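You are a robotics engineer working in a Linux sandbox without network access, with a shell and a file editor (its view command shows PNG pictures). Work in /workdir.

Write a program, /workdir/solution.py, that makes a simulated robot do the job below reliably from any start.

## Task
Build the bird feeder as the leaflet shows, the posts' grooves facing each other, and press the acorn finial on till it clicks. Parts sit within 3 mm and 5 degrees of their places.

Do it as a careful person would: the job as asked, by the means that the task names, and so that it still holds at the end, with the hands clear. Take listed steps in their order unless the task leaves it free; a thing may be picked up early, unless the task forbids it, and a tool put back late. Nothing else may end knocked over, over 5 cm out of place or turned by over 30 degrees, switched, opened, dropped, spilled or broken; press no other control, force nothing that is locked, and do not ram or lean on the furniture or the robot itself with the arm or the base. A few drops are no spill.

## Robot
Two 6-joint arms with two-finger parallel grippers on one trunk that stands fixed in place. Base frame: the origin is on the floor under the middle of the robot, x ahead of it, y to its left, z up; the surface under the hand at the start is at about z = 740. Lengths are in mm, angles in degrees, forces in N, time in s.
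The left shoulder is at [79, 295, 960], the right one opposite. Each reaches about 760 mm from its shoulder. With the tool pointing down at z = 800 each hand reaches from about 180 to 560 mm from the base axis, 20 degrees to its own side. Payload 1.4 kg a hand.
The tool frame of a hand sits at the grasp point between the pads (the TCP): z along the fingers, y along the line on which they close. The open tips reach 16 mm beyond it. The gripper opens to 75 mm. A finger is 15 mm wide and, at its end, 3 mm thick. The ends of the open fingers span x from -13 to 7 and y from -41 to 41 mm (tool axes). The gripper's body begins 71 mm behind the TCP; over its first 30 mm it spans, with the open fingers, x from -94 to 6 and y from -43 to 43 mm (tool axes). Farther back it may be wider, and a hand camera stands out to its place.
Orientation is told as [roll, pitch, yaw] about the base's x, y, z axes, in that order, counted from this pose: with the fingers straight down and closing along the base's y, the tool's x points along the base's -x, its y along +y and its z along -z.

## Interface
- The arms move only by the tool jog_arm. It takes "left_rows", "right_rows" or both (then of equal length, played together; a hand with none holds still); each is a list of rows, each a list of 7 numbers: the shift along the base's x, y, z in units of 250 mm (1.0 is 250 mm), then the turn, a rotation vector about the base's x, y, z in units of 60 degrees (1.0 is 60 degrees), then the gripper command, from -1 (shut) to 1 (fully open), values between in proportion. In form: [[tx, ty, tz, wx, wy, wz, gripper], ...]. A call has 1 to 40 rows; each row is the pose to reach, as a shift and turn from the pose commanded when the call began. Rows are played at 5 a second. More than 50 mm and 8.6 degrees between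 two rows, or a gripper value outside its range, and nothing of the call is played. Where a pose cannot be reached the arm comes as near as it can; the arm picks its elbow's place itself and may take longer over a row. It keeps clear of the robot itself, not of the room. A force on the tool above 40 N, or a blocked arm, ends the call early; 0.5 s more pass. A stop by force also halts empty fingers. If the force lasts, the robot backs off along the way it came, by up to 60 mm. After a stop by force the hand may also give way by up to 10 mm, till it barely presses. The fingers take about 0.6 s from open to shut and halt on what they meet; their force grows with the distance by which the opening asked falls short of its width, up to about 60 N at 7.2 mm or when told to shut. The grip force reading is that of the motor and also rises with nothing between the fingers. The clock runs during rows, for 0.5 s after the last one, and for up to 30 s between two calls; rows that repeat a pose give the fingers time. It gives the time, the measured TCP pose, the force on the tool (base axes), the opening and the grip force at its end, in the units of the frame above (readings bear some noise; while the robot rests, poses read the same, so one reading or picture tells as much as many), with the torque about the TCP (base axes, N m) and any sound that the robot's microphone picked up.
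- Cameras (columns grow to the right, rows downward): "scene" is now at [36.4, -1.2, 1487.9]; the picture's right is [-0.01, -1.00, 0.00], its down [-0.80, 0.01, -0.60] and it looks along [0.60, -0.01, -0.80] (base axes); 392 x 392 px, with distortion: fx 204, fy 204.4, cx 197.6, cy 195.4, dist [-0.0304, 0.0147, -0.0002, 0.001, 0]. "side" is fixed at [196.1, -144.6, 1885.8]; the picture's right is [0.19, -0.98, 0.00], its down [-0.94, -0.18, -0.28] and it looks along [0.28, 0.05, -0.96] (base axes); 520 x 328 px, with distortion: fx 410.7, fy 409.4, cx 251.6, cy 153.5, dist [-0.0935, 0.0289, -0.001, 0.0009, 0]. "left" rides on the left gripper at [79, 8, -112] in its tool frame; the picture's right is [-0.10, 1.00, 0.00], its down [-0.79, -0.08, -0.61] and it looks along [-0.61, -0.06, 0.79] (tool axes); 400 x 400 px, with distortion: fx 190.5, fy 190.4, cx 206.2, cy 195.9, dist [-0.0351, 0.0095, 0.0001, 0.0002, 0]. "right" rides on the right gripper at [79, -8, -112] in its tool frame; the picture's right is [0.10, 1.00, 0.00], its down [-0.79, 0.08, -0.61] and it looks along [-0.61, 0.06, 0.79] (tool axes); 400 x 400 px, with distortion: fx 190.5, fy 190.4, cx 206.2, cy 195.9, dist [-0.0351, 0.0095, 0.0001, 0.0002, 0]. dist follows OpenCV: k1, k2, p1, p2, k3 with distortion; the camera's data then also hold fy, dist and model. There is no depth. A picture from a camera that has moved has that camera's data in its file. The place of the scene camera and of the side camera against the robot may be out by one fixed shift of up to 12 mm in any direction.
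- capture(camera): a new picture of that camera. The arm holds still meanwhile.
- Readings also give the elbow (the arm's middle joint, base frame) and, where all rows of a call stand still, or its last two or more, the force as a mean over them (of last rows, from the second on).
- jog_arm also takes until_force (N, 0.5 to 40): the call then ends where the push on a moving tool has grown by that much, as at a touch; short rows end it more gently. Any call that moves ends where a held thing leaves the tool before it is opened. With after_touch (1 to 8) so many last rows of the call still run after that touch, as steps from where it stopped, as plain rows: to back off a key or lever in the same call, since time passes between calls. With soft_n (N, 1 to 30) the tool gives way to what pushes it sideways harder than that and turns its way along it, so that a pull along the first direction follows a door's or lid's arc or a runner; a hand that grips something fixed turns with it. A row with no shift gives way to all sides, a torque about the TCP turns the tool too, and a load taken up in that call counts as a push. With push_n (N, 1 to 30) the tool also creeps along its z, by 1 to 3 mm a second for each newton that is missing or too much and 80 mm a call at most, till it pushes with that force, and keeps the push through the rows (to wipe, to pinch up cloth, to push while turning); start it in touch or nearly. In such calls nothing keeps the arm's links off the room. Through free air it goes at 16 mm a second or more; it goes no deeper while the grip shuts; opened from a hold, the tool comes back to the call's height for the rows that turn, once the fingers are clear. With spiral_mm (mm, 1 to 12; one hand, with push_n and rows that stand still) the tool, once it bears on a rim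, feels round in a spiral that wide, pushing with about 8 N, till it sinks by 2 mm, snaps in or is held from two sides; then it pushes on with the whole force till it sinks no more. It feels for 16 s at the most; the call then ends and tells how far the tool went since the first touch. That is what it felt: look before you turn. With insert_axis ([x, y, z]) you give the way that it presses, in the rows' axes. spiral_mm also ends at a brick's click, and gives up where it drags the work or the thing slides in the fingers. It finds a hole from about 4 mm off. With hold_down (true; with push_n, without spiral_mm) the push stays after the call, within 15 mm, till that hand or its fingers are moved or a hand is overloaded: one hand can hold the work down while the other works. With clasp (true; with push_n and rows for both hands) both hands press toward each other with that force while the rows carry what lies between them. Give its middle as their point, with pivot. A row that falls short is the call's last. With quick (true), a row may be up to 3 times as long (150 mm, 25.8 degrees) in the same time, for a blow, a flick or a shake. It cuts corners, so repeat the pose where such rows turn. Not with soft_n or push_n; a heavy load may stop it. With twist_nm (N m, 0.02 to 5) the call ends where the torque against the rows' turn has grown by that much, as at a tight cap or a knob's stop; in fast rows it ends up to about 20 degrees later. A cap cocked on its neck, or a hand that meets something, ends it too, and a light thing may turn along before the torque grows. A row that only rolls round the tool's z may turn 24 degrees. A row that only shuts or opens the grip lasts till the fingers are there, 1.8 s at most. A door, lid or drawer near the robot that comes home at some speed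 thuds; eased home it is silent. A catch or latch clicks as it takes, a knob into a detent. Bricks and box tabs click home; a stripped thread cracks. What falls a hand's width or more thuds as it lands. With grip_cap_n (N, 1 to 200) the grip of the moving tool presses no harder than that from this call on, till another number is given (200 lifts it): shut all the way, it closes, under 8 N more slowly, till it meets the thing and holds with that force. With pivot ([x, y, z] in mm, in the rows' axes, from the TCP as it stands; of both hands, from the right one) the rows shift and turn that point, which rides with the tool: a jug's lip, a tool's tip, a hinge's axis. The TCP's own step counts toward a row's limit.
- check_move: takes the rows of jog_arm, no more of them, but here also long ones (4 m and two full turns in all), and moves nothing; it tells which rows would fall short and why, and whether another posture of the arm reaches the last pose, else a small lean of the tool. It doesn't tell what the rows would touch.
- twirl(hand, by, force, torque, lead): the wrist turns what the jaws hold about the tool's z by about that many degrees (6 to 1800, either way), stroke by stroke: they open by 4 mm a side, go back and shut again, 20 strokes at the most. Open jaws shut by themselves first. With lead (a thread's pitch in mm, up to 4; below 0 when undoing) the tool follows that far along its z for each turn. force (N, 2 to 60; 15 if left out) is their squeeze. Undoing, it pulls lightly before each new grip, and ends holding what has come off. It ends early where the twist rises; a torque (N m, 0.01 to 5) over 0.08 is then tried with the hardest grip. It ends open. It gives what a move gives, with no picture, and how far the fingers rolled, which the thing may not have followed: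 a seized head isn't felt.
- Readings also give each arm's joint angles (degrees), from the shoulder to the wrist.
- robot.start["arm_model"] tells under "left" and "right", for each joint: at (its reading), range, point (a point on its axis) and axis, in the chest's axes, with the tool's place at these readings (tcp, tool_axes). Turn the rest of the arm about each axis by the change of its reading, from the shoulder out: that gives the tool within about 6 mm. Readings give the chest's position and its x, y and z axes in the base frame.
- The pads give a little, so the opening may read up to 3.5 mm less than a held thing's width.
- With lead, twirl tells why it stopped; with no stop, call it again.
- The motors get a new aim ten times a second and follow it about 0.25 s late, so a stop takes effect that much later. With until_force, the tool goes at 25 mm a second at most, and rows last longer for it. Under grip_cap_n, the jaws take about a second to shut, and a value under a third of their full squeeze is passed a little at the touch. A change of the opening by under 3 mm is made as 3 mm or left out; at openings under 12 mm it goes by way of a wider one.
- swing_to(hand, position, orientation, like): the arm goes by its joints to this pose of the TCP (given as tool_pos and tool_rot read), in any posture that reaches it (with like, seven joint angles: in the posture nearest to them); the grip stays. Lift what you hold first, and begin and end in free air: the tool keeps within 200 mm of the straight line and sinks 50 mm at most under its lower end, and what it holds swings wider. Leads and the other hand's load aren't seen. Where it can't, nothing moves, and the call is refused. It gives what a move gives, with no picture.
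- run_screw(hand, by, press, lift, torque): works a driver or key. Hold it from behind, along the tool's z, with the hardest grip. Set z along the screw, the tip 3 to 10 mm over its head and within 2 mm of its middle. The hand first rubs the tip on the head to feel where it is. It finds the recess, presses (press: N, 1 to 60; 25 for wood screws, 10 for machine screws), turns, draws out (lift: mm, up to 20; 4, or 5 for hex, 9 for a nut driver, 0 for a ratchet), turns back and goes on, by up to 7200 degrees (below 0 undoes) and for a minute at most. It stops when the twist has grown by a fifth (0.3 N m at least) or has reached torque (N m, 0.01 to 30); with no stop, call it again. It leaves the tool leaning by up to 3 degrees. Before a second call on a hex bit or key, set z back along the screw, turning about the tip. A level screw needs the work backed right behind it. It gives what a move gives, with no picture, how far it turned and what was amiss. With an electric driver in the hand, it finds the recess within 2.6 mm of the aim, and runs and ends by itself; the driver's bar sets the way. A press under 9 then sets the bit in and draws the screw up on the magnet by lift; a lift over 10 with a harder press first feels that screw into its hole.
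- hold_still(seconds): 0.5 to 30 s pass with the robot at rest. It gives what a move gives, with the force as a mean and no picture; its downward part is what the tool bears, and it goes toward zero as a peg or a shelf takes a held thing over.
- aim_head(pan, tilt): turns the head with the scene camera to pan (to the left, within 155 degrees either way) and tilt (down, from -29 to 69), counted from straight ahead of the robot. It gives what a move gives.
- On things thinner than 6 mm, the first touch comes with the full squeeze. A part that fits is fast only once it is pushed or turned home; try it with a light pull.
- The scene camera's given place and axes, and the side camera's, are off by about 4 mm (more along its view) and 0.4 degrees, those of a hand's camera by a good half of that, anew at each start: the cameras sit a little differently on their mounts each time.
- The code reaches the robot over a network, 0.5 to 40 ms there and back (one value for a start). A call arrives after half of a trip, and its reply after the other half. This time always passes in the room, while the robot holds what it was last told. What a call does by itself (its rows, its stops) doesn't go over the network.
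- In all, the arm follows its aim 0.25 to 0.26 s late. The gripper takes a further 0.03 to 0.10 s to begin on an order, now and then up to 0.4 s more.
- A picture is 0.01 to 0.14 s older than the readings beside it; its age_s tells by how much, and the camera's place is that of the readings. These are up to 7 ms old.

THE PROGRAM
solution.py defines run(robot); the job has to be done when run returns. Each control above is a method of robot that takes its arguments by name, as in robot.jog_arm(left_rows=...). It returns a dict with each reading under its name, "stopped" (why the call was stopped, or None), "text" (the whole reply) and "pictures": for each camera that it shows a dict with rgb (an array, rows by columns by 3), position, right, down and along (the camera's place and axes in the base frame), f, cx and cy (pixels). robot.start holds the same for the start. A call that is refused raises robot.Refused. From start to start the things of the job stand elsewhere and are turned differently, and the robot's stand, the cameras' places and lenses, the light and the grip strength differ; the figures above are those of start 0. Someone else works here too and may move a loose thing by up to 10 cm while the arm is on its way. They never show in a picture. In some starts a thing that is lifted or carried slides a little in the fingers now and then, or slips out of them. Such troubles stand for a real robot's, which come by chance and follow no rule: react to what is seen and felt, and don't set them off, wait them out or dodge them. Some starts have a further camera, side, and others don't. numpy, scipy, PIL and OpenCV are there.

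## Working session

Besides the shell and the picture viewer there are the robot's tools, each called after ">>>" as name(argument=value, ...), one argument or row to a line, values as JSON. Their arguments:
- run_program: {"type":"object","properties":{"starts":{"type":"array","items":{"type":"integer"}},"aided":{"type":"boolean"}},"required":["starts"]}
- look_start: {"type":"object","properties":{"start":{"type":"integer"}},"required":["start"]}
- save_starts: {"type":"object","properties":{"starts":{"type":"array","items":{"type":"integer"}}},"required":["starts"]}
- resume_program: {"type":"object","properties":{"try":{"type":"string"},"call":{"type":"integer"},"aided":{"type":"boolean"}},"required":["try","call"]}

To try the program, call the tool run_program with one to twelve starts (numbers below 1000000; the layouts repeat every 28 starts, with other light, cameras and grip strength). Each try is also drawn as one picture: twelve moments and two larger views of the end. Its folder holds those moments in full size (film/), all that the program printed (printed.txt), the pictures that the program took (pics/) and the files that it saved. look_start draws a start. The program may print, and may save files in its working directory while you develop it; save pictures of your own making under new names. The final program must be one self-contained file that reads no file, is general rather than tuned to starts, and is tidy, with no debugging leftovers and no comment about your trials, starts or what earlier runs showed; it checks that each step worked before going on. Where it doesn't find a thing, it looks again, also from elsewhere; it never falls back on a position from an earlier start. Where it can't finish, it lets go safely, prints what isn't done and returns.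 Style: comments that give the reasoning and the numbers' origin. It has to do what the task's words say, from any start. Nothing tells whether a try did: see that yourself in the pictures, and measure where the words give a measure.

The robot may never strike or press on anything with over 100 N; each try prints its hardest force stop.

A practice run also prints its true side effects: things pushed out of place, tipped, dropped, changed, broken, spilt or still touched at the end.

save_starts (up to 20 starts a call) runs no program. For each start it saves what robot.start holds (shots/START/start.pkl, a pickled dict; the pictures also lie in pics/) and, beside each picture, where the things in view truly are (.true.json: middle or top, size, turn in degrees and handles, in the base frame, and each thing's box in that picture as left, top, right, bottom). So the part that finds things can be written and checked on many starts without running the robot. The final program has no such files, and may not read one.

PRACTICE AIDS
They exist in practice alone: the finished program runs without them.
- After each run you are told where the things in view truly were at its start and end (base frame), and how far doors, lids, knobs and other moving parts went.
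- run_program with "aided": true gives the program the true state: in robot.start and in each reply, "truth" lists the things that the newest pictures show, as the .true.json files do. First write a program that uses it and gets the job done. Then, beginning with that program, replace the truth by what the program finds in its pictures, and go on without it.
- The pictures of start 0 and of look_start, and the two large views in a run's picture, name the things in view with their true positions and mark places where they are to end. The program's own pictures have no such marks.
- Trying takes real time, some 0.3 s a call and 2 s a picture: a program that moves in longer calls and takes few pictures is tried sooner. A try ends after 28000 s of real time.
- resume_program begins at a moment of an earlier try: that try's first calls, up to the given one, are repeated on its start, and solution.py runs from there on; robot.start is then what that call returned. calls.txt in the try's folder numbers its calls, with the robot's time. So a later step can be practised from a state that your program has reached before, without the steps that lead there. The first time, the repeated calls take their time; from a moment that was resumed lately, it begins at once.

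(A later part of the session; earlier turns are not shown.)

>>> run_program(
  starts=[118,119,120,121,122,123,124,125,126,127,128,129],
)

```text
start 118: the program ran to its end; ended at 687 s after 338 calls; force stops 0; side effects: none; picture: runs/028_start118/film.png
truly, at the start (base frame, mm): feeder base middle [345.0, -49.0, 758.0], turned 93.0 degrees; seed cone middle [448.0, -204.0, 758.0], turned 166.0 degrees; grooved post middle [612.0, 251.0, 813.0], turned -96.0 degrees; grooved post middle [606.0, 192.0, 813.0], turned -96.0 degrees; grooved post middle [599.0, 132.0, 813.0], turned -96.0 degrees; grooved post middle [593.0, 73.0, 813.0], turned -96.0 degrees; port wall middle [421.0, 299.0, 797.0], turned -26.0 degrees; window pane middle [368.0, 191.0, 797.0], turned -26.0 degrees; port wall middle [394.0, 245.0, 797.0], turned -26.0 degrees; window pane middle [342.0, 137.0, 797.0], turned -26.0 degrees; top frame middle [357.0, -432.0, 746.0], turned 73.0 degrees; feeder roof middle [545.0, -372.0, 787.0], turned 171.0 degrees; round cupola roof middle [328.0, -282.0, 749.0], turned -79.0 degrees; acorn finial middle [526.0, -240.0, 752.0], turned -66.0 degrees; panel rack middle [381.0, 218.0, 754.0], turned -116.0 degrees; post rack middle [603.0, 162.0, 753.0], turned -96.0 degrees
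truly, at the end (base frame, mm): feeder base middle [345.0, -49.0, 758.0], turned 93.0 degrees; seed cone middle [345.0, -50.0, 782.0], turned -171.0 degrees; grooved post middle [292.0, -1.0, 811.0], turned -87.0 degrees; grooved post middle [298.0, -101.0, 811.0], turned 3.0 degrees; grooved post middle [393.0, 4.0, 811.0], turned -178.0 degrees; grooved post middle [397.0, -97.0, 811.0], turned 94.0 degrees; port wall middle [348.0, -98.0, 813.0], turned 3.0 degrees; window pane middle [395.0, -47.0, 813.0], turned -87.0 degrees; window pane middle [296.0, -52.0, 813.0], turned -87.0 degrees; top frame middle [345.0, -49.0, 870.0], turned 93.0 degrees; feeder roof middle [345.0, -49.0, 915.0], turned -177.0 degrees; round cupola roof middle [344.0, -49.0, 943.0], turned -77.0 degrees; acorn finial middle [345.0, -49.0, 970.0], turned -133.0 degrees; panel rack middle [381.0, 218.0, 754.0], turned -116.0 degrees
The feeder is built, and the acorn has clicked.
calls 338 pics 95 sim 686 real 926 cpu 45

start 119: the program ran to its end; ended at 699 s after 340 calls; force stops 0; side effects: none; picture: runs/028_start119/film.png
truly, at the start (base frame, mm): feeder base middle [455.0, -34.0, 758.0], turned 90.0 degrees; seed cone middle [276.0, -154.0, 758.0], turned -120.0 degrees; grooved post middle [504.0, 402.0, 813.0], turned -72.0 degrees; grooved post middle [523.0, 345.0, 813.0], turned -72.0 degrees; grooved post middle [542.0, 288.0, 813.0], turned -72.0 degrees; grooved post middle [560.0, 231.0, 813.0], turned -72.0 degrees; port wall middle [349.0, 340.0, 797.0], turned 0.0 degrees; window pane middle [349.0, 220.0, 797.0], turned 0.0 degrees; port wall middle [349.0, 280.0, 797.0], turned 0.0 degrees; window pane middle [350.0, 160.0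, 797.0], turned 0.0 degrees; top frame middle [307.0, -393.0, 746.0], turned 65.0 degrees; feeder roof middle [523.0, -449.0, 787.0], turned -107.0 degrees; round cupola roof middle [516.0, -296.0, 749.0], turned -120.0 degrees; acorn finial middle [292.0, 61.0, 752.0], turned -137.0 degrees; panel rack middle [349.0, 250.0, 754.0], turned -90.0 degrees; post rack middle [532.0, 316.0, 753.0], turned -72.0 degrees
truly, at the end (base frame, mm): feeder base middle [457.0, -33.0, 758.0], turned 101.0 degrees; seed cone middle [458.0, -33.0, 782.0], turned -127.0 degrees; grooved post middle [398.0, 7.0, 811.0], turned -79.0 degrees; grooved post middle [497.0, 26.0, 811.0], turned -169.0 degrees; grooved post middle [517.0, -72.0, 811.0], turned 102.0 degrees; grooved post middle [418.0, -92.0, 811.0], turned 12.0 degrees; port wall middle [448.0, 16.0, 813.0], turned 11.0 degrees; window pane middle [409.0, -43.0, 813.0], turned -79.0 degrees; port wall middle [468.0, -81.0, 813.0], turned 12.0 degrees; window pane middle [507.0, -23.0, 813.0], turned -78.0 degrees; top frame middle [458.0, -33.0, 870.0], turned 11.0 degrees; feeder roof middle [457.0, -33.0, 915.0], turned -79.0 degrees; round cupola roof middle [456.0, -33.0, 943.0], turned -87.0 degrees; acorn finial middle [457.0, -33.0, 970.0], turned 145.0 degrees; panel rack middle [349.0, 250.0, 754.0], turned -90.0 degrees
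The feeder is built, and the acorn has clicked.
calls 340 pics 93 sim 699 real 962 cpu 55

start 120: the program ran to its end; ended at 847 s after 409 calls; force stops 0; side effects: none; picture: runs/028_start120/film.png
truly, at the start (base frame, mm): feeder base middle [513.0, -50.0, 758.0], turned 105.0 degrees; seed cone middle [335.0, -72.0, 758.0], turned -100.0 degrees; grooved post middle [635.0, 320.0, 813.0], turned -112.0 degrees; grooved post middle [613.0, 264.0, 813.0], turned -112.0 degrees; grooved post middle [591.0, 209.0, 813.0], turned -112.0 degrees; grooved post middle [569.0, 153.0, 813.0], turned -112.0 degrees; port wall middle [376.0, 294.0, 797.0], turned -1.0 degrees; window pane middle [374.0, 174.0, 797.0], turned -1.0 degrees; port wall middle [375.0, 234.0, 797.0], turned -1.0 degrees; window pane middle [373.0, 114.0, 797.0], turned -1.0 degrees; top frame middle [435.0, -374.0, 746.0], turned 178.0 degrees; feeder roof middle [735.0, -408.0, 787.0], turned 33.0 degrees; round cupola roof middle [335.0, -222.0, 749.0], turned -47.0 degrees; acorn finial middle [562.0, -284.0, 752.0], turned -170.0 degrees; panel rack middle [374.0, 204.0, 754.0], turned -91.0 degrees; post rack middle [602.0, 236.0, 753.0], turned -112.0 degrees
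truly, at the end (base frame, mm): feeder base middle [491.0, -49.0, 758.0], turned 118.0 degrees; seed cone middle [492.0, -49.0, 782.0], turned -146.0 degrees; grooved post middle [423.0, -28.0, 811.0], turned -62.0 degrees; grooved post middle [512.0, 19.0, 811.0], turned -152.0 degrees; grooved post middle [471.0, -117.0, 811.0], turned 28.0 degrees; grooved post middle [559.0, -69.0, 811.0], turned 118.0 degrees; port wall middle [468.0, -4.0, 813.0], turned 28.0 degrees; window pane middle [447.0, -72.0, 813.0], turned -62.0 degrees; port wall middle [516.0, -93.0, 813.0], turned 29.0 degrees; top frame middle [491.0, -48.0, 870.0], turned -152.0 degrees; feeder roof middle [492.0, -48.0, 915.0], turned 28.0 degrees; round cupola roof middle [491.0, -48.0, 943.0], turned -89.0 degrees; acorn finial middle [492.0, -48.0, 970.0], turned -136.0 degrees; panel rack middle [374.0, 204.0, 754.0], turned -91.0 degrees
17 the cone is not where it was
184 the wall is not where it was
The feeder is built, and the acorn has clicked.
calls 409 pics 117 sim 847 real 1155 cpu 68

start 121: the program ran to its end; ended at 758 s after 359 calls; force stops 0; side effects: none; picture: runs/028_start121/film.png
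truly, at the start (base frame, mm): feeder base middle [401.0, -53.0, 758.0], turned -88.0 degrees; seed cone middle [567.0, -18.0, 758.0], turned -105.0 degrees; grooved post middle [581.0, 261.0, 813.0], turned -81.0 degrees; grooved post middle [590.0, 202.0, 813.0], turned -81.0 degrees; grooved post middle [599.0, 143.0, 813.0], turned -81.0 degrees; grooved post middle [608.0, 83.0, 813.0], turned -81.0 degrees; port wall middle [354.0, 278.0, 797.0], turned 21.0 degrees; window pane middle [397.0, 166.0, 797.0], turned 21.0 degrees; port wall middle [376.0, 222.0, 797.0], turned 21.0 degrees; window pane middle [419.0, 110.0, 797.0], turned 21.0 degrees; top frame middle [353.0, -439.0, 746.0], turned -118.0 degrees; feeder roof middle [561.0, -367.0, 787.0], turned 170.0 degrees; round cupola roof middle [515.0, -199.0, 749.0], turned 162.0 degrees; acorn finial middle [330.0, -211.0, 752.0], turned -142.0 degrees; panel rack middle [386.0, 194.0, 754.0], turned -69.0 degrees; post rack middle [595.0, 172.0, 753.0], turned -81.0 degrees
truly, at the end (base frame, mm): feeder base middle [402.0, -53.0, 758.0], turned -88.0 degrees; seed cone middle [402.0, -53.0, 782.0], turned -98.0 degrees; grooved post middle [450.0, -1.0, 811.0], turned -178.0 degrees; grooved post middle [453.0, -101.0, 811.0], turned 92.0 degrees; grooved post middle [353.0, -104.0, 811.0], turned 1.0 degrees; grooved post middle [350.0, -4.0, 811.0], turned -88.0 degrees; port wall middle [399.0, -3.0, 813.0], turned 1.0 degrees; window pane middle [352.0, -54.0, 813.0], turned -88.0 degrees; port wall middle [403.0, -103.0, 813.0], turned 1.0 degrees; window pane middle [452.0, -50.0, 813.0], turned 92.0 degrees; top frame middle [401.0, -53.0, 870.0], turned -88.0 degrees; feeder roof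 middle [400.0, -52.0, 915.0], turned -178.0 degrees; round cupola roof middle [400.0, -53.0, 943.0], turned -179.0 degrees; acorn finial middle [400.0, -52.0, 970.0], turned -166.0 degrees
The feeder is built, and the acorn has clicked.
calls 359 pics 99 sim 758 real 1050 cpu 55

start 122: the program ran to its end; ended at 664 s after 340 calls; force stops 0; side effects: none; picture: runs/028_start122/film.png
truly, at the start (base frame, mm): feeder base middle [318.0, 13.0, 758.0], turned -9.0 degrees; seed cone middle [512.0, -6.0, 758.0], turned -140.0 degrees; grooved post middle [559.0, 373.0, 813.0], turned -115.0 degrees; grooved post middle [533.0, 318.0, 813.0], turned -115.0 degrees; grooved post middle [508.0, 264.0, 813.0], turned -115.0 degrees; grooved post middle [482.0, 210.0, 813.0], turned -115.0 degrees; port wall middle [254.0, 350.0, 797.0], turned 17.0 degrees; window pane middle [290.0, 236.0, 797.0], turned 17.0 degrees; port wall middle [272.0, 293.0, 797.0], turned 17.0 degrees; window pane middle [308.0, 178.0, 797.0], turned 17.0 degrees; top frame middle [309.0, -399.0, 746.0], turned 4.0 degrees; feeder roof middle [537.0, -385.0, 787.0], turned 40.0 degrees; round cupola roof middle [581.0, -114.0, 749.0], turned -35.0 degrees; acorn finial middle [422.0, -134.0, 752.0], turned -150.0 degrees; panel rack middle [281.0, 264.0, 754.0], turned -73.0 degrees; post rack middle [520.0, 291.0, 753.0], turned -115.0 degrees
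truly, at the end (base frame, mm): feeder base middle [317.0, 13.0, 758.0], turned -9.0 degrees; seed cone middle [318.0, 14.0, 782.0], turned -135.0 degrees; grooved post middle [276.0, 71.0, 811.0], turned -99.0 degrees; grooved post middle [260.0, -28.0, 811.0], turned -9.0 degrees; grooved post middle [375.0, 55.0, 811.0], turned 170.0 degrees; grooved post middle [359.0, -44.0, 811.0], turned 81.0 degrees; port wall middle [367.0, 6.0, 813.0], turned -99.0 degrees; window pane middle [325.0, 64.0, 813.0], turned -9.0 degrees; port wall middle [268.0, 22.0, 813.0], turned -99.0 degrees; window pane middle [309.0, -35.0, 813.0], turned -9.0 degrees; top frame middle [317.0, 14.0, 870.0], turned 171.0 degrees; feeder roof middle [316.0, 14.0, 915.0], turned 170.0 degrees; round cupola roof middle [316.0, 13.0, 943.0], turned 3.0 degrees; acorn finial middle [316.0, 14.0, 970.0], turned -129.0 degrees; panel rack middle [281.0, 264.0, 754.0], turned -72.0 degrees; post rack middle [520.0, 291.0, 753.0], turned -115.0 degrees
17 the cone is not where it was
122 the left hand met something
The feeder is built, and the acorn has clicked.
calls 340 pics 85 sim 664 real 927 cpu 39

start 123: the program ran to its end; ended at 689 s after 340 calls; force stops 0; side effects: none; picture: runs/028_start123/film.png
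truly, at the start (base frame, mm): feeder base middle [417.0, 92.0, 758.0], turned 0.0 degrees; seed cone middle [595.0, -173.0, 758.0], turned 104.0 degrees; grooved post middle [558.0, 335.0, 813.0], turned -86.0 degrees; grooved post middle [562.0, 275.0, 813.0], turned -86.0 degrees; grooved post middle [566.0, 216.0, 813.0], turned -86.0 degrees; grooved post middle [570.0, 156.0, 813.0], turned -86.0 degrees; port wall middle [378.0, 411.0, 797.0], turned 5.0 degrees; window pane middle [388.0, 291.0, 797.0], turned 5.0 degrees; port wall middle [383.0, 351.0, 797.0], turned 5.0 degrees; window pane middle [392.0, 232.0, 797.0], turned 5.0 degrees; top frame middle [403.0, -225.0, 746.0], turned -178.0 degrees; feeder roof middle [598.0, -394.0, 787.0], turned -112.0 degrees; round cupola roof middle [632.0, -50.0, 749.0], turned -117.0 degrees; acorn finial middle [348.0, -82.0, 752.0], turned -138.0 degrees; panel rack middle [385.0, 321.0, 754.0], turned -85.0 degrees; post rack middle [564.0, 245.0, 753.0], turned -86.0 degrees
truly, at the end (base frame, mm): feeder base middle [417.0, 92.0, 758.0], turned 0.0 degrees; seed cone middle [417.0, 91.0, 782.0], turned 144.0 degrees; grooved post middle [367.0, 142.0, 811.0], turned -90.0 degrees; grooved post middle [367.0, 42.0, 811.0], turned -1.0 degrees; grooved post middle [467.0, 142.0, 811.0], turned -178.0 degrees; grooved post middle [467.0, 42.0, 811.0], turned 89.0 degrees; port wall middle [467.0, 91.0, 813.0], turned -90.0 degrees; window pane middle [417.0, 142.0, 813.0], turned 0.0 degrees; port wall middle [367.0, 92.0, 813.0], turned -90.0 degrees; window pane middle [417.0, 42.0, 813.0], turned 0.0 degrees; top frame middle [417.0, 92.0, 870.0], turned -90.0 degrees; feeder roof middle [417.0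, 93.0, 915.0], turned 0.0 degrees; round cupola roof middle [417.0, 94.0, 943.0], turned -86.0 degrees; acorn finial middle [417.0, 93.0, 970.0], turned -156.0 degrees; panel rack middle [385.0, 321.0, 754.0], turned -85.0 degrees
The feeder is built, and the acorn has clicked.
calls 340 pics 98 sim 688 real 1025 cpu 56

start 124: the program ran to its end; ended at 699 s after 352 calls; force stops 0; side effects: none; picture: runs/028_start124/film.png
truly, at the start (base frame, mm): feeder base middle [427.0, -13.0, 758.0], turned 171.0 degrees; seed cone middle [456.0, -168.0, 758.0], turned 56.0 degrees; grooved post middle [626.0, 323.0, 813.0], turned -100.0 degrees; grooved post middle [615.0, 264.0, 813.0], turned -100.0 degrees; grooved post middle [605.0, 205.0, 813.0], turned -100.0 degrees; grooved post middle [594.0, 146.0, 813.0], turned -100.0 degrees; port wall middle [435.0, 323.0, 797.0], turned 5.0 degrees; window pane middle [445.0, 203.0, 797.0], turned 5.0 degrees; port wall middle [440.0, 263.0, 797.0], turned 5.0 degrees; window pane middle [449.0, 143.0, 797.0], turned 5.0 degrees; top frame middle [370.0, -383.0, 746.0], turned 171.0 degrees; feeder roof middle [551.0, -382.0, 787.0], turned -1.0 degrees; round cupola roof middle [643.0, -74.0, 749.0], turned -99.0 degrees; acorn finial middle [413.0, -249.0, 752.0], turned 169.0 degrees; panel rack middle [442.0, 233.0, 754.0], turned -85.0 degrees; post rack middle [610.0, 234.0, 753.0], turned -100.0 degrees
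truly, at the end (base frame, mm): feeder base middle [430.0, -14.0, 758.0], turned -176.0 degrees; seed cone middle [430.0, -14.0, 782.0], turned 80.0 degrees; grooved post middle [377.0, 33.0, 811.0], turned -86.0 degrees; grooved post middle [383.0, -68.0, 811.0], turned 4.0 degrees; grooved post middle [477.0, 39.0, 811.0], turned -176.0 degrees; grooved post middle [483.0, -61.0, 811.0], turned 94.0 degrees; port wall middle [380.0, -17.0, 813.0], turned -86.0 degrees; window pane middle [428.0, 36.0, 813.0], turned 4.0 degrees; port wall middle [480.0, -10.0, 813.0], turned -87.0 degrees; window pane middle [434.0, -65.0, 813.0], turned 4.0 degrees; top frame middle [430.0, -14.0, 870.0], turned -176.0 degrees; feeder roof middle [430.0, -14.0, 915.0], turned 4.0 degrees; round cupola roof middle [431.0, -13.0, 943.0], turned -102.0 degrees; acorn finial middle [430.0, -14.0, 970.0], turned -141.0 degrees; panel rack middle [442.0, 233.0, 754.0], turned -85.0 degrees
The feeder is built, and the acorn has clicked.
calls 352 pics 99 sim 699 real 960 cpu 50

start 125: the program ran to its end; ended at 633 s after 313 calls; force stops 0; side effects: none; picture: runs/028_start125/film.png
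truly, at the start (base frame, mm): feeder base middle [420.0, 55.0, 758.0], turned -94.0 degrees; seed cone middle [431.0, -114.0, 758.0], turned 23.0 degrees; grooved post middle [501.0, 382.0, 813.0], turned -96.0 degrees; grooved post middle [495.0, 322.0, 813.0], turned -96.0 degrees; grooved post middle [489.0, 263.0, 813.0], turned -96.0 degrees; grooved post middle [483.0, 203.0, 813.0], turned -96.0 degrees; port wall middle [363.0, 380.0, 797.0], turned 2.0 degrees; window pane middle [366.0, 260.0, 797.0], turned 2.0 degrees; port wall middle [365.0, 320.0, 797.0], turned 2.0 degrees; window pane middle [368.0, 200.0, 797.0], turned 2.0 degrees; top frame middle [291.0, -259.0, 746.0], turned 157.0 degrees; feeder roof middle [605.0, -315.0, 787.0], turned 96.0 degrees; round cupola roof middle [216.0, -61.0, 749.0], turned 63.0 degrees; acorn finial middle [236.0, 138.0, 752.0], turned -99.0 degrees; panel rack middle [366.0, 290.0, 754.0], turned -88.0 degrees; post rack middle [492.0, 293.0, 753.0], turned -96.0 degrees
truly, at the end (base frame, mm): feeder base middle [420.0, 55.0, 758.0], turned -94.0 degrees; seed cone middle [421.0, 55.0, 782.0], turned 39.0 degrees; grooved post middle [374.0, 109.0, 811.0], turned -94.0 degrees; grooved post middle [366.0, 9.0, 811.0], turned -4.0 degrees; grooved post middle [474.0, 101.0, 811.0], turned 176.0 degrees; grooved post middle [467.0, 1.0, 811.0], turned 86.0 degrees; port wall middle [470.0, 51.0, 813.0], turned -94.0 degrees; window pane middle [425.0, 105.0, 813.0], turned -4.0 degrees; port wall middle [370.0, 59.0, 813.0], turned -95.0 degrees; window pane middle [416.0, 6.0, 813.0], turned -4.0 degrees; top frame middle [420.0, 55.0, 870.0], turned 86.0 degrees; feeder roof middle [419.0, 56.0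, 915.0], turned 175.0 degrees; round cupola roof middle [419.0, 55.0, 943.0], turned 100.0 degrees; acorn finial middle [419.0, 56.0, 970.0], turned 147.0 degrees; panel rack middle [366.0, 290.0, 754.0], turned -88.0 degrees; post rack middle [492.0, 293.0, 753.0], turned -96.0 degrees
224 the roof is not where it was
The feeder is built, and the acorn has clicked.
calls 313 pics 89 sim 633 real 900 cpu 44

start 126: the program ran to its end; ended at 787 s after 384 calls; force stops 0; side effects: none; picture: runs/028_start126/film.png
truly, at the start (base frame, mm): feeder base middle [492.0, -34.0, 758.0], turned 76.0 degrees; seed cone middle [657.0, -33.0, 758.0], turned 69.0 degrees; grooved post middle [537.0, 362.0, 813.0], turned -90.0 degrees; grooved post middle [538.0, 302.0, 813.0], turned -90.0 degrees; grooved post middle [538.0, 242.0, 813.0], turned -90.0 degrees; grooved post middle [538.0, 182.0, 813.0], turned -90.0 degrees; port wall middle [401.0, 303.0, 797.0], turned -2.0 degrees; window pane middle [398.0, 183.0, 797.0], turned -2.0 degrees; port wall middle [399.0, 243.0, 797.0], turned -2.0 degrees; window pane middle [396.0, 123.0, 797.0], turned -2.0 degrees; top frame middle [429.0, -253.0, 746.0], turned -87.0 degrees; feeder roof middle [571.0, -462.0, 787.0], turned 64.0 degrees; round cupola roof middle [321.0, -76.0, 749.0], turned 26.0 degrees; acorn finial middle [582.0, -202.0, 752.0], turned -58.0 degrees; panel rack middle [398.0, 213.0, 754.0], turned -92.0 degrees; post rack middle [538.0, 272.0, 753.0], turned -90.0 degrees
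truly, at the end (base frame, mm): feeder base middle [498.0, -35.0, 758.0], turned 118.0 degrees; seed cone middle [499.0, -35.0, 782.0], turned 104.0 degrees; grooved post middle [430.0, -14.0, 811.0], turned -62.0 degrees; grooved post middle [519.0, 33.0, 811.0], turned -152.0 degrees; grooved post middle [478.0, -103.0, 811.0], turned 28.0 degrees; grooved post middle [566.0, -55.0, 811.0], turned 118.0 degrees; port wall middle [474.0, 9.0, 813.0], turned 28.0 degrees; window pane middle [454.0, -57.0, 813.0], turned -62.0 degrees; port wall middle [521.0, -79.0, 813.0], turned 28.0 degrees; window pane middle [542.0, -10.0, 813.0], turned -62.0 degrees; top frame middle [497.0, -35.0, 870.0], turned -62.0 degrees; feeder roof middle [497.0, -35.0, 915.0], turned 118.0 degrees; round cupola roof middle [497.0, -35.0, 943.0], turned -48.0 degrees; acorn finial middle [497.0, -35.0, 970.0], turned -151.0 degrees; panel rack middle [398.0, 213.0, 754.0], turned -92.0 degrees
The feeder is built, and the acorn has clicked.
calls 384 pics 106 sim 787 real 1090 cpu 53

start 127: the program ran to its end; ended at 835 s after 402 calls; force stops 0; side effects: none; picture: runs/028_start127/film.png
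truly, at the start (base frame, mm): feeder base middle [598.0, 14.0, 758.0], turned 129.0 degrees; seed cone middle [378.0, 49.0, 758.0], turned 154.0 degrees; grooved post middle [527.0, 373.0, 813.0], turned -83.0 degrees; grooved post middle [535.0, 313.0, 813.0], turned -83.0 degrees; grooved post middle [542.0, 254.0, 813.0], turned -83.0 degrees; grooved post middle [549.0, 194.0, 813.0], turned -83.0 degrees; port wall middle [422.0, 431.0, 797.0], turned -4.0 degrees; window pane middle [414.0, 311.0, 797.0], turned -4.0 degrees; port wall middle [418.0, 371.0, 797.0], turned -4.0 degrees; window pane middle [410.0, 251.0, 797.0], turned -4.0 degrees; top frame middle [423.0, -381.0, 746.0], turned 92.0 degrees; feeder roof middle [595.0, -370.0, 787.0], turned 177.0 degrees; round cupola roof middle [514.0, -198.0, 749.0], turned -165.0 degrees; acorn finial middle [596.0, -243.0, 752.0], turned 108.0 degrees; panel rack middle [416.0, 341.0, 754.0], turned -94.0 degrees
truly, at the end (base frame, mm): feeder base middle [523.0, -9.0, 758.0], turned 116.0 degrees; seed cone middle [523.0, -8.0, 782.0], turned 128.0 degrees; grooved post middle [456.0, 15.0, 811.0], turned -65.0 degrees; grooved post middle [547.0, 58.0, 811.0], turned -155.0 degrees; grooved post middle [499.0, -75.0, 811.0], turned 26.0 degrees; grooved post middle [590.0, -32.0, 811.0], turned 117.0 degrees; port wall middle [502.0, 37.0, 813.0], turned 25.0 degrees; window pane middle [568.0, 13.0, 813.0], turned -64.0 degrees; port wall middle [545.0, -54.0, 813.0], turned 26.0 degrees; window pane middle [478.0, -30.0, 813.0], turned -65.0 degrees; top frame middle [524.0, -9.0, 870.0], turned 115.0 degrees; feeder roof middle [524.0, -9.0, 915.0], turned -155.0 degrees; round cupola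 roof middle [524.0, -9.0, 943.0], turned -164.0 degrees; acorn finial middle [524.0, -9.0, 970.0], turned -125.0 degrees; panel rack middle [416.0, 341.0, 754.0], turned -94.0 degrees
336 the cupola is not where it was
The feeder is built, and the acorn has clicked.
calls 402 pics 113 sim 835 real 1111 cpu 66

start 128: the program ran to its end; ended at 720 s after 352 calls; force stops 0; side effects: none; picture: runs/028_start128/film.png
truly, at the start (base frame, mm): feeder base middle [499.0, 26.0, 758.0], turned -73.0 degrees; seed cone middle [660.0, 130.0, 758.0], turned 72.0 degrees; grooved post middle [616.0, 441.0, 813.0], turned -86.0 degrees; grooved post middle [620.0, 381.0, 813.0], turned -86.0 degrees; grooved post middle [625.0, 321.0, 813.0], turned -86.0 degrees; grooved post middle [629.0, 261.0, 813.0], turned -86.0 degrees; port wall middle [480.0, 452.0, 797.0], turned -5.0 degrees; window pane middle [469.0, 333.0, 797.0], turned -5.0 degrees; port wall middle [474.0, 392.0, 797.0], turned -5.0 degrees; window pane middle [463.0, 273.0, 797.0], turned -5.0 degrees; top frame middle [389.0, -362.0, 746.0], turned 97.0 degrees; feeder roof middle [675.0, -320.0, 787.0], turned -6.0 degrees; round cupola roof middle [350.0, -164.0, 749.0], turned -149.0 degrees; acorn finial middle [456.0, -231.0, 752.0], turned -154.0 degrees; panel rack middle [472.0, 362.0, 754.0], turned -95.0 degrees
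truly, at the end (base frame, mm): feeder base middle [499.0, 26.0, 758.0], turned -73.0 degrees; seed cone middle [499.0, 27.0, 782.0], turned 54.0 degrees; grooved post middle [437.0, 60.0, 811.0], turned -73.0 degrees; grooved post middle [465.0, -36.0, 811.0], turned 16.0 degrees; grooved post middle [532.0, 89.0, 811.0], turned -163.0 degrees; grooved post middle [561.0, -7.0, 811.0], turned 107.0 degrees; port wall middle [514.0, -21.0, 813.0], turned 16.0 degrees; window pane middle [451.0, 12.0, 813.0], turned -73.0 degrees; port wall middle [485.0, 74.0, 813.0], turned 16.0 degrees; window pane middle [547.0, 41.0, 813.0], turned -73.0 degrees; top frame middle [499.0, 26.0, 870.0], turned 107.0 degrees; feeder roof middle [500.0, 26.0, 915.0], turned 17.0 degrees; round cupola roof middle [499.0, 26.0, 943.0], turned -114.0 degrees; acorn finial middle [500.0, 26.0, 970.0], turned -149.0 degrees; panel rack middle [471.0, 362.0, 754.0], turned -95.0 degrees
The feeder is built, and the acorn has clicked.
calls 352 pics 99 sim 720 real 1025 cpu 45

start 129: the program ran to its end; ended at 887 s after 411 calls; force stops 0; side effects: none; picture: runs/028_start129/film.png
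truly, at the start (base frame, mm): feeder base middle [485.0, -4.0, 758.0], turned -90.0 degrees; seed cone middle [659.0, -206.0, 758.0], turned 84.0 degrees; grooved post middle [515.0, 389.0, 813.0], turned -77.0 degrees; grooved post middle [528.0, 331.0, 813.0], turned -77.0 degrees; grooved post middle [541.0, 272.0, 813.0], turned -77.0 degrees; grooved post middle [555.0, 214.0, 813.0], turned -77.0 degrees; port wall middle [389.0, 318.0, 797.0], turned -8.0 degrees; window pane middle [372.0, 199.0, 797.0], turned -8.0 degrees; port wall middle [380.0, 258.0, 797.0], turned -8.0 degrees; window pane middle [364.0, 139.0, 797.0], turned -8.0 degrees; top frame middle [357.0, -291.0, 746.0], turned 6.0 degrees; feeder roof middle [526.0, -368.0, 787.0], turned -87.0 degrees; round cupola roof middle [329.0, 19.0, 749.0], turned 115.0 degrees; acorn finial middle [471.0, -160.0, 752.0], turned -103.0 degrees; panel rack middle [376.0, 228.0, 754.0], turned -98.0 degrees; post rack middle [535.0, 301.0, 753.0], turned -77.0 degrees
truly, at the end (base frame, mm): feeder base middle [515.0, -10.0, 758.0], turned -63.0 degrees; seed cone middle [514.0, -9.0, 782.0], turned 147.0 degrees; grooved post middle [448.0, 12.0, 811.0], turned -62.0 degrees; grooved post middle [537.0, 58.0, 811.0], turned -152.0 degrees; grooved post middle [583.0, -31.0, 811.0], turned 118.0 degrees; grooved post middle [494.0, -77.0, 811.0], turned 26.0 degrees; port wall middle [538.0, -54.0, 813.0], turned 27.0 degrees; window pane middle [471.0, -33.0, 813.0], turned -62.0 degrees; port wall middle [492.0, 35.0, 813.0], turned 27.0 degrees; window pane middle [560.0, 13.0, 813.0], turned -63.0 degrees; top frame middle [515.0, -10.0, 870.0], turned 28.0 degrees; feeder roof middle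 [514.0, -10.0, 915.0], turned -62.0 degrees; round cupola roof middle [515.0, -10.0, 943.0], turned 63.0 degrees; acorn finial middle [514.0, -10.0, 970.0], turned -173.0 degrees; panel rack middle [376.0, 228.0, 754.0], turned -98.0 degrees
357 the acorn is not where it was
The feeder is built, and the acorn has clicked.
calls 411 pics 116 sim 887 real 1225 cpu 77
```

```bash
cd /workdir; cat sm.sh lg.sh; ./lg.sh 028_start120 170 200 170 | head -70
```

```text
#!/bin/bash
# sm.sh RUNPREFIX : one line per part
for r in /workdir/runs/$1*; do echo "== $r"; grep -E "PICK|ENTER|LOWER|SEATED|TROUBLE|Trouble|Error|SECOND|RELOC|RECOV|TINTS|DRAG|PRESS|!!|CHECKP" $r/log.txt | awk '{c=$1; $1=""; $2=""; 
 if ($3=="PICK") printf "\n%s %s %s%s", c, $4, substr($5,1,1), $7; else if ($3=="ENTER") printf " %s", ($5=="True"?"+":"-"); else if ($3=="LOWER") printf " %s", ($5=="True"?"home":"NOTHOME"); else if ($3=="SECOND") printf " 2nd"; else if ($3=="CHECKPOINT") printf " ck%s", c; else if ($3=="SEATED") {s=$0; sub(/ F .*/,"",s); sub(/ *SEATED rel/,"",s); gsub(/ +/," ",s); printf "%s", s} else printf "\n    %s%s", c, substr($0,1,200)}'; echo; done
#!/bin/bash
d=/workdir/runs/$1; [ -d $d ] || d=$(ls -d /workdir/runs/$1* | head -1)
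awk -v a=$2 -v b=$3 '$1>=a && $1<=b' $d/log.txt | sed -E 's/ +/ /g; s/\[ /[/g; s/ F \[[^]]*\]//; s/ err \[.*//' | cut -c1-${4:-170}
 170 350.4 grip 0 gap 23.2 
 171 352.5 line l miss [-0.3 0.1 1.5] 
 171 352.5 SEAT post [423.8 -20.4 748. ]
 172 357.9 travel l [420.2 -21.7 882.6] q [-48.8 47.5 61.5 63.7 33.7 74. ]
 173 357.9 confirm base True 2929/0.87/0.89/2 
 173 357.9 pic 51 base:1442/0.92/2 panel:329/0.99/1 post :280/0.93/3 post:691/0.93/4 post:560/0.94/1 rel [-1.3 0.6 37.6] [0.1 0.4 -0.1] gap 23.2
 173 357.9 confirm post True 369/0.91/0.83/4 rel [-1.7 2.7 37. ] [1.1 0.7 -0. ] gap 23.2 doubt [0.2, 0.2, 0.2, 0.1, 0.2, 0.5]
 174 359.4 line l miss [1.2 0.4 0.7] rel [-0.6 -1. 29.3] [0.2 0.2 -0.3] gap 23.2 
 175 359.4 confirm base True 2922/0.88/0.89/12 
 175 359.4 pic 52 base:1433/0.90/8 panel:333/1.00/1 post :279/0.92/1 post:690/0.94/7 post:562/0.92/2 rel [-0.5 -1.6 28.3] [0.1 0.2 -0.4] gap 23.2
 175 359.4 confirm post True 372/0.94/0.90/1 rel [-0.6 -1.8 28.3] [-0. 0.2 -0.3] gap 23.2 doubt [0.2, 0.1, 0.1, 0.1, 0.2, 0.4]
 175 359.4 touch
 176 361.5 line l miss [-0.2 -0.2 0.2] rel [3. -2.7 22.5] [-6.8 -6.8 0.1] gap 23.2 
 177 362.9 stroke False corner [3.1 -2.8 -1.5] rel [3. -2.7 16.2] [-6.7 -7. 0.1] gap 23.2
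 178 366.6 stroke True corner [-0.2 -0.2 -11.8] rel [-0.2 -0.2 4.2] [-0.2 -0.3 0.1] gap 23.2
 178 366.6 ENTER post True [0. 0.]
 179 368.2 stroke True corner [-0.3 -0.1 -15.3] rel [-0.3 -0.1 0.7] [0. -0. -0.3] gap 23.2
 179 368.2 LOWER post True
 180 369.7 grip 42.0 gap 42.1 rel [0. 0. 0.] [0. 0. 0.] gap 42.1
 181 371.4 line l miss [1. -1.2 2.6] rel [0. 0. 0.] [0. 0. 0.] gap 42.1 
 182 371.4 confirm base True 2997/0.91/0.90/8 
 182 371.4 pic 53 base:1200/0.91/2 panel:362/0.97/1 post :224/0.93/2 post:599/0.94/4 post:154/0.95/1 post:376/0.91/0 rel [0. 0. 0.] [0. 0. 0.] gap 42.1
 182 371.4 confirm post True 382/0.97/0.93/1 rel [-0.2 0.1 0. ] [-0.4 -0. -0.1] gap 42.1 doubt [0.3, 0.2, 0.1, 0.1, 0.2, 0.5]
 182 371.4 misfit 0.20 
 182 371.4 SEATED rel [-0.2 0.1 0. ] [-0.4 -0. -0.1] gap 42.1
 182 371.4 CHECKPOINT 05
 182 371.4 PICK wall left tilt 45 [372.3 244.9 797.2]
 183 380.6 travel l [353.9 248.7 870.7] q [-12.9 -11.6 151.3 -2.5 5.8 10.3]
 184 380.6 confirm panel rack True 1952/0.78/0.91/1 
 184 380.6 pic 54 panel:418/0.98/2 post :326/0.95/1 roof:177/0.69/0 wall:380/0.95/1 pane:386/0.77/1 pane:401/0.90/1 post:210/0.73/1 post:343/0.77/1 
 184 380.6 confirm wall False 307/0.44/0.99/2 
 184 380.6 TROUBLE the wall is not where it was
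 184 380.6 RECOVER wall 0
 185 383.9 line l miss [1. -0.6 1.1] 
 186 385.3 travel l [303.4 234.5 933.7] q [-19.4 -18.6 133.2 38.2 9.1 16.5]
 187 385.3 confirm panel rack True 1573/0.94/0.80/1 
 187 385.3 pic 55 panel:600/0.97/0 base:594/0.98/3 post :274/0.95/0 roof:290/0.74/1 pane:232/0.88/0 wall:238/0.91/0 pane:247/0.85/2 post:245/0.85/2 post:282/0.82/1 post:2
 187 385.3 confirm wall True 233/0.76/0.50/1 
 187 385.3 RECOVER sits wall True [372.9 242.3 748. ]
 187 385.3 PICK wall left tilt 40 [373.1 244.9 796.8]
 188 387.1 travel l [302.8 236.9 933.1] q [-19. -18.5 133.4 38.2 9.1 16.1]
 189 387.1 confirm panel rack True 1564/0.91/0.87/5 
 189 387.1 pic 56 panel:598/0.97/5 base:594/0.97/1 post :259/0.93/0 roof:285/0.72/2 pane:231/0.91/0 wall:237/0.92/0 pane:248/0.89/1 post:245/0.81/1 post:283/0.80/0 post:2
 189 387.1 confirm wall True 233/0.94/0.86/2 
 190 389.7 travel l [339.7 243.9 872. ] q [-16.9 -12.1 148.4 6.2 10.6 11.5]
 191 389.7 confirm panel rack True 2083/0.92/0.91/1 
 191 389.7 pic 57 panel:722/0.98/0 post :236/0.99/1 base:220/0.94/1 wall:330/0.93/0 pane:334/0.87/1 pane:373/0.86/0 post:234/0.86/2 post:197/0.87/1 post:395/0.80/1 
 191 389.7 confirm wall True 304/0.82/0.80/2 
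 192 391.5 line l miss [1.2 -1.6 0.5] 
 193 391.5 confirm panel rack True 2156/0.87/0.91/2 
 193 391.5 pic 58 panel:597/0.99/1 post :278/0.96/1 wall:384/0.95/1 pane:386/0.71/0 pane:404/0.89/0 roof:178/0.60/1 post:210/0.79/3 post:317/0.75/1 
 193 391.5 confirm wall True 336/0.86/0.88/2 
 194 393.1 line l miss [1.3 -1.7 1. ] 
 195 394.3 line l miss [0.3 -0.8 0. ] 
 196 395.8 grip 0 gap 3.0 
 197 398.0 line l miss [-0.2 0.5 0.3] 
 197 398.0 SEAT wall [467.7 3.8 764. ]
 198 403.5 travel l [463.5 1.8 978. ] q [-44.6 52.2 32.4 82.8 37.4 67.7]
 199 403.5 confirm base True 2227/0.89/0.92/0 
 199 403.5 pic 59 base:764/0.87/1 post :344/0.94/4 post:281/0.91/1 post:281/0.89/1 post:586/0.95/2 pane:227/0.87/3 rel [-1.4 0.1 124. ] [0.1 -0.2 -0.2] gap 3.0
 199 403.5 confirm wall True 447/0.88/0.85/2 rel [-0.5 0. 124.8] [0.1 -0.2 -0.2] gap 3.0 doubt [0.3, 0.2, 0.5, 0.2, 0.4, 0.2]
 199 403.5 SECOND LOOK
 200 409.4 travel r [429.5 -165.1 935.3] q [-3.3 16.4 117.2 22.1 73.4 63. ]
```

```bash
cd /workdir && ./lg.sh 028_start122 112 130 190 | head -50; ./lg.sh 028_start129 350 366 170 | head -40
```

```text
 112 220.4 confirm base True 2332/0.92/0.87/5 
 112 220.4 pic 34 base:1136/0.89/4 panel:446/0.93/1 post :365/0.96/0 roof:389/0.72/3 post:547/0.94/1 pane:299/0.87/0 post:413/0.92/0 rel [-0.3 1. 30. ] [0.2 0.1 0. ] gap 23.2
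 112 220.4 confirm post True 394/0.96/0.88/1 rel [-0.3 1.1 30.1] [0.3 0.1 0.1] gap 23.2 doubt [0.2, 0.1, 0.2, 0.1, 0.1, 0.3]
 112 220.4 touch
 113 222.5 line l miss [-0.4 -0.2 0.4] rel [-3.4 -3. 22.2] [-6.9 6.8 0.1] gap 23.2 
 114 223.9 stroke False corner [-4.4 -4.2 -1.4] rel [-4.3 -4. 16.3] [-6.8 7.2 -0.1] gap 23.2
 115 227.6 stroke True corner [-0. -0.2 -9.9] rel [-0. -0.2 6.2] [-0.2 0.4 0.2] gap 23.2
 115 227.6 ENTER post True [0. 0.]
 116 229.2 stroke True corner [0.4 -0.3 -15.9] rel [0.4 -0.3 0.1] [-0.2 0.1 0. ] gap 23.2
 116 229.2 LOWER post True
 117 230.7 grip 42.0 gap 42.2 rel [0. 0. 0.] [0. 0. 0.] gap 42.2
 118 232.4 line l miss [0.5 -0.9 0.9] rel [0. 0. 0.] [0. 0. 0.] gap 42.2 
 119 232.4 confirm base True 2530/0.91/0.87/2 
 119 232.4 pic 35 base:1012/0.90/2 panel:473/0.99/0 post :381/0.98/1 roof:363/0.71/2 post:488/0.94/1 pane:274/0.86/0 post:218/0.95/0 post:198/0.84/0 pane:160/0.83/0 rel [0. 0. 0.] [0. 0. 0.]
 119 232.4 confirm post True 327/0.91/0.85/0 rel [0.1 0. -0. ] [-0.2 -0. -0.1] gap 42.2 doubt [0.3, 0.2, 0.1, 0.1, 0.2, 0.4]
 119 232.4 misfit 0.08 
 119 232.4 SEATED rel [0.1 0. -0. ] [-0.2 -0. -0.1] gap 42.2
 119 232.4 CHECKPOINT 05
 119 232.4 PICK wall left tilt 10 [250. 352.6 796.9]
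 120 237.4 travel l [241.3 351.1 884.8] q [15.8 -18.2 140.3 43.9 0.5 2.4]
 121 237.4 confirm panel rack True 1814/0.87/0.86/13 
 121 237.4 pic 36 panel:648/0.99/9 post :164/1.00/0 wall:291/0.92/3 pane:332/0.75/0 pane:264/0.74/0 
 121 237.4 confirm wall True 274/0.91/0.94/2 
 122 238.6 !! None ["left hand out of reach, approached as far as the arm can: row 2 (row 2: the arm would meet the robot's body; short by 5.0 mm and 0.0 degrees)"]
 122 238.6 line l miss [2.6 0.6 -18.6] STOPPED
 122 238.6 TROUBLE the left hand met something
 122 238.6 PICK wall left tilt 5 [250. 352.5 796.9]
 123 239.8 travel l [243.6 351.2 881. ] q [15.1 -11.2 136.5 46.5 1.4 3.1]
 124 239.8 confirm panel rack True 1804/0.90/0.87/3 
 124 239.8 pic 37 panel:628/0.96/2 wall:292/0.91/1 pane:337/0.85/0 pane:264/0.82/0 
 124 239.8 confirm wall True 271/0.87/0.91/1 
 125 241.6 line l miss [2.9 0.5 2.1] 
 126 242.7 line l miss [2.3 0.1 1.4] 
 127 242.7 confirm panel rack True 1814/0.89/0.84/3 
 127 242.7 pic 38 panel:598/0.97/2 wall:320/0.92/2 pane:389/0.80/0 pane:183/0.76/0 
 127 242.7 confirm wall True 301/0.93/0.94/1 
 128 244.2 line l miss [3. 0.2 3.2] 
 129 245.3 line l miss [2.6 -0.6 1.9] 
 130 246.5 line l miss [1.6 -0.2 1.9] 
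 350 757.5 pic 99 base:583/0.76/0 post:371/0.81/1 
 350 757.5 confirm acorn True 121/0.93/1.00/4 
 351 759.1 line r miss [0.6 -0.9 1. ] 
 352 759.1 pic 100 base:597/0.73/2 
 352 759.1 confirm acorn True 137/0.93/1.00/3 
 353 760.5 line r miss [1.3 0.1 1.4] 
 354 761.6 line r miss [0.3 -0.1 0.8] 
 355 763.2 grip 0 gap 21.6 
 356 764.7 grip 52.63272526569516 gap 52.6 
 357 766.4 line r miss [1.7 0.3 2.6] 
 357 766.4 TROUBLE the acorn is not where it was
 357 766.4 RECOVER acorn 0
 358 768.7 line r miss [1. -0.1 1. ] 
 358 768.7 RELOCATE acorn
 359 772.7 travel r [220. -501.2 1009.7] q [-54.4 6.9 90.6 82.6 -0.3 -0.5]
 360 772.7 pic 101 panel:259/0.96/1 base:284/0.97/0 post :207/1.00/1 roof:324/0.83/0 
 360 772.7 find acorn True [472.7 -165.3 751.5] -53
 361 779.1 travel r [457.1 -202.1 827.4] q [1.5 27.9 110.4 27.2 44.8 73.5]
 362 779.1 pic 102 base:487/0.92/4 post:216/0.98/0 post:167/0.97/0 
 362 779.1 find acorn True [474.5 -165.7 751.5] -58
 362 779.1 PICK acorn right tilt 88 [474.5 -165.7 751.5]
 363 794.9 travel r [469.1 -160. 803.4] q [13.2 43.4 85.4 49. 1.5 -71.2]
 364 794.9 pic 103 base:582/0.74/2 post:433/0.69/2 
 364 794.9 confirm acorn True 118/1.00/1.00/3 
 365 796.5 line r miss [0.9 -0.8 0.9] 
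 366 796.5 pic 104 base:613/0.71/1 post:427/0.76/0 
 366 796.5 confirm acorn True 134/0.93/1.00/2 
```

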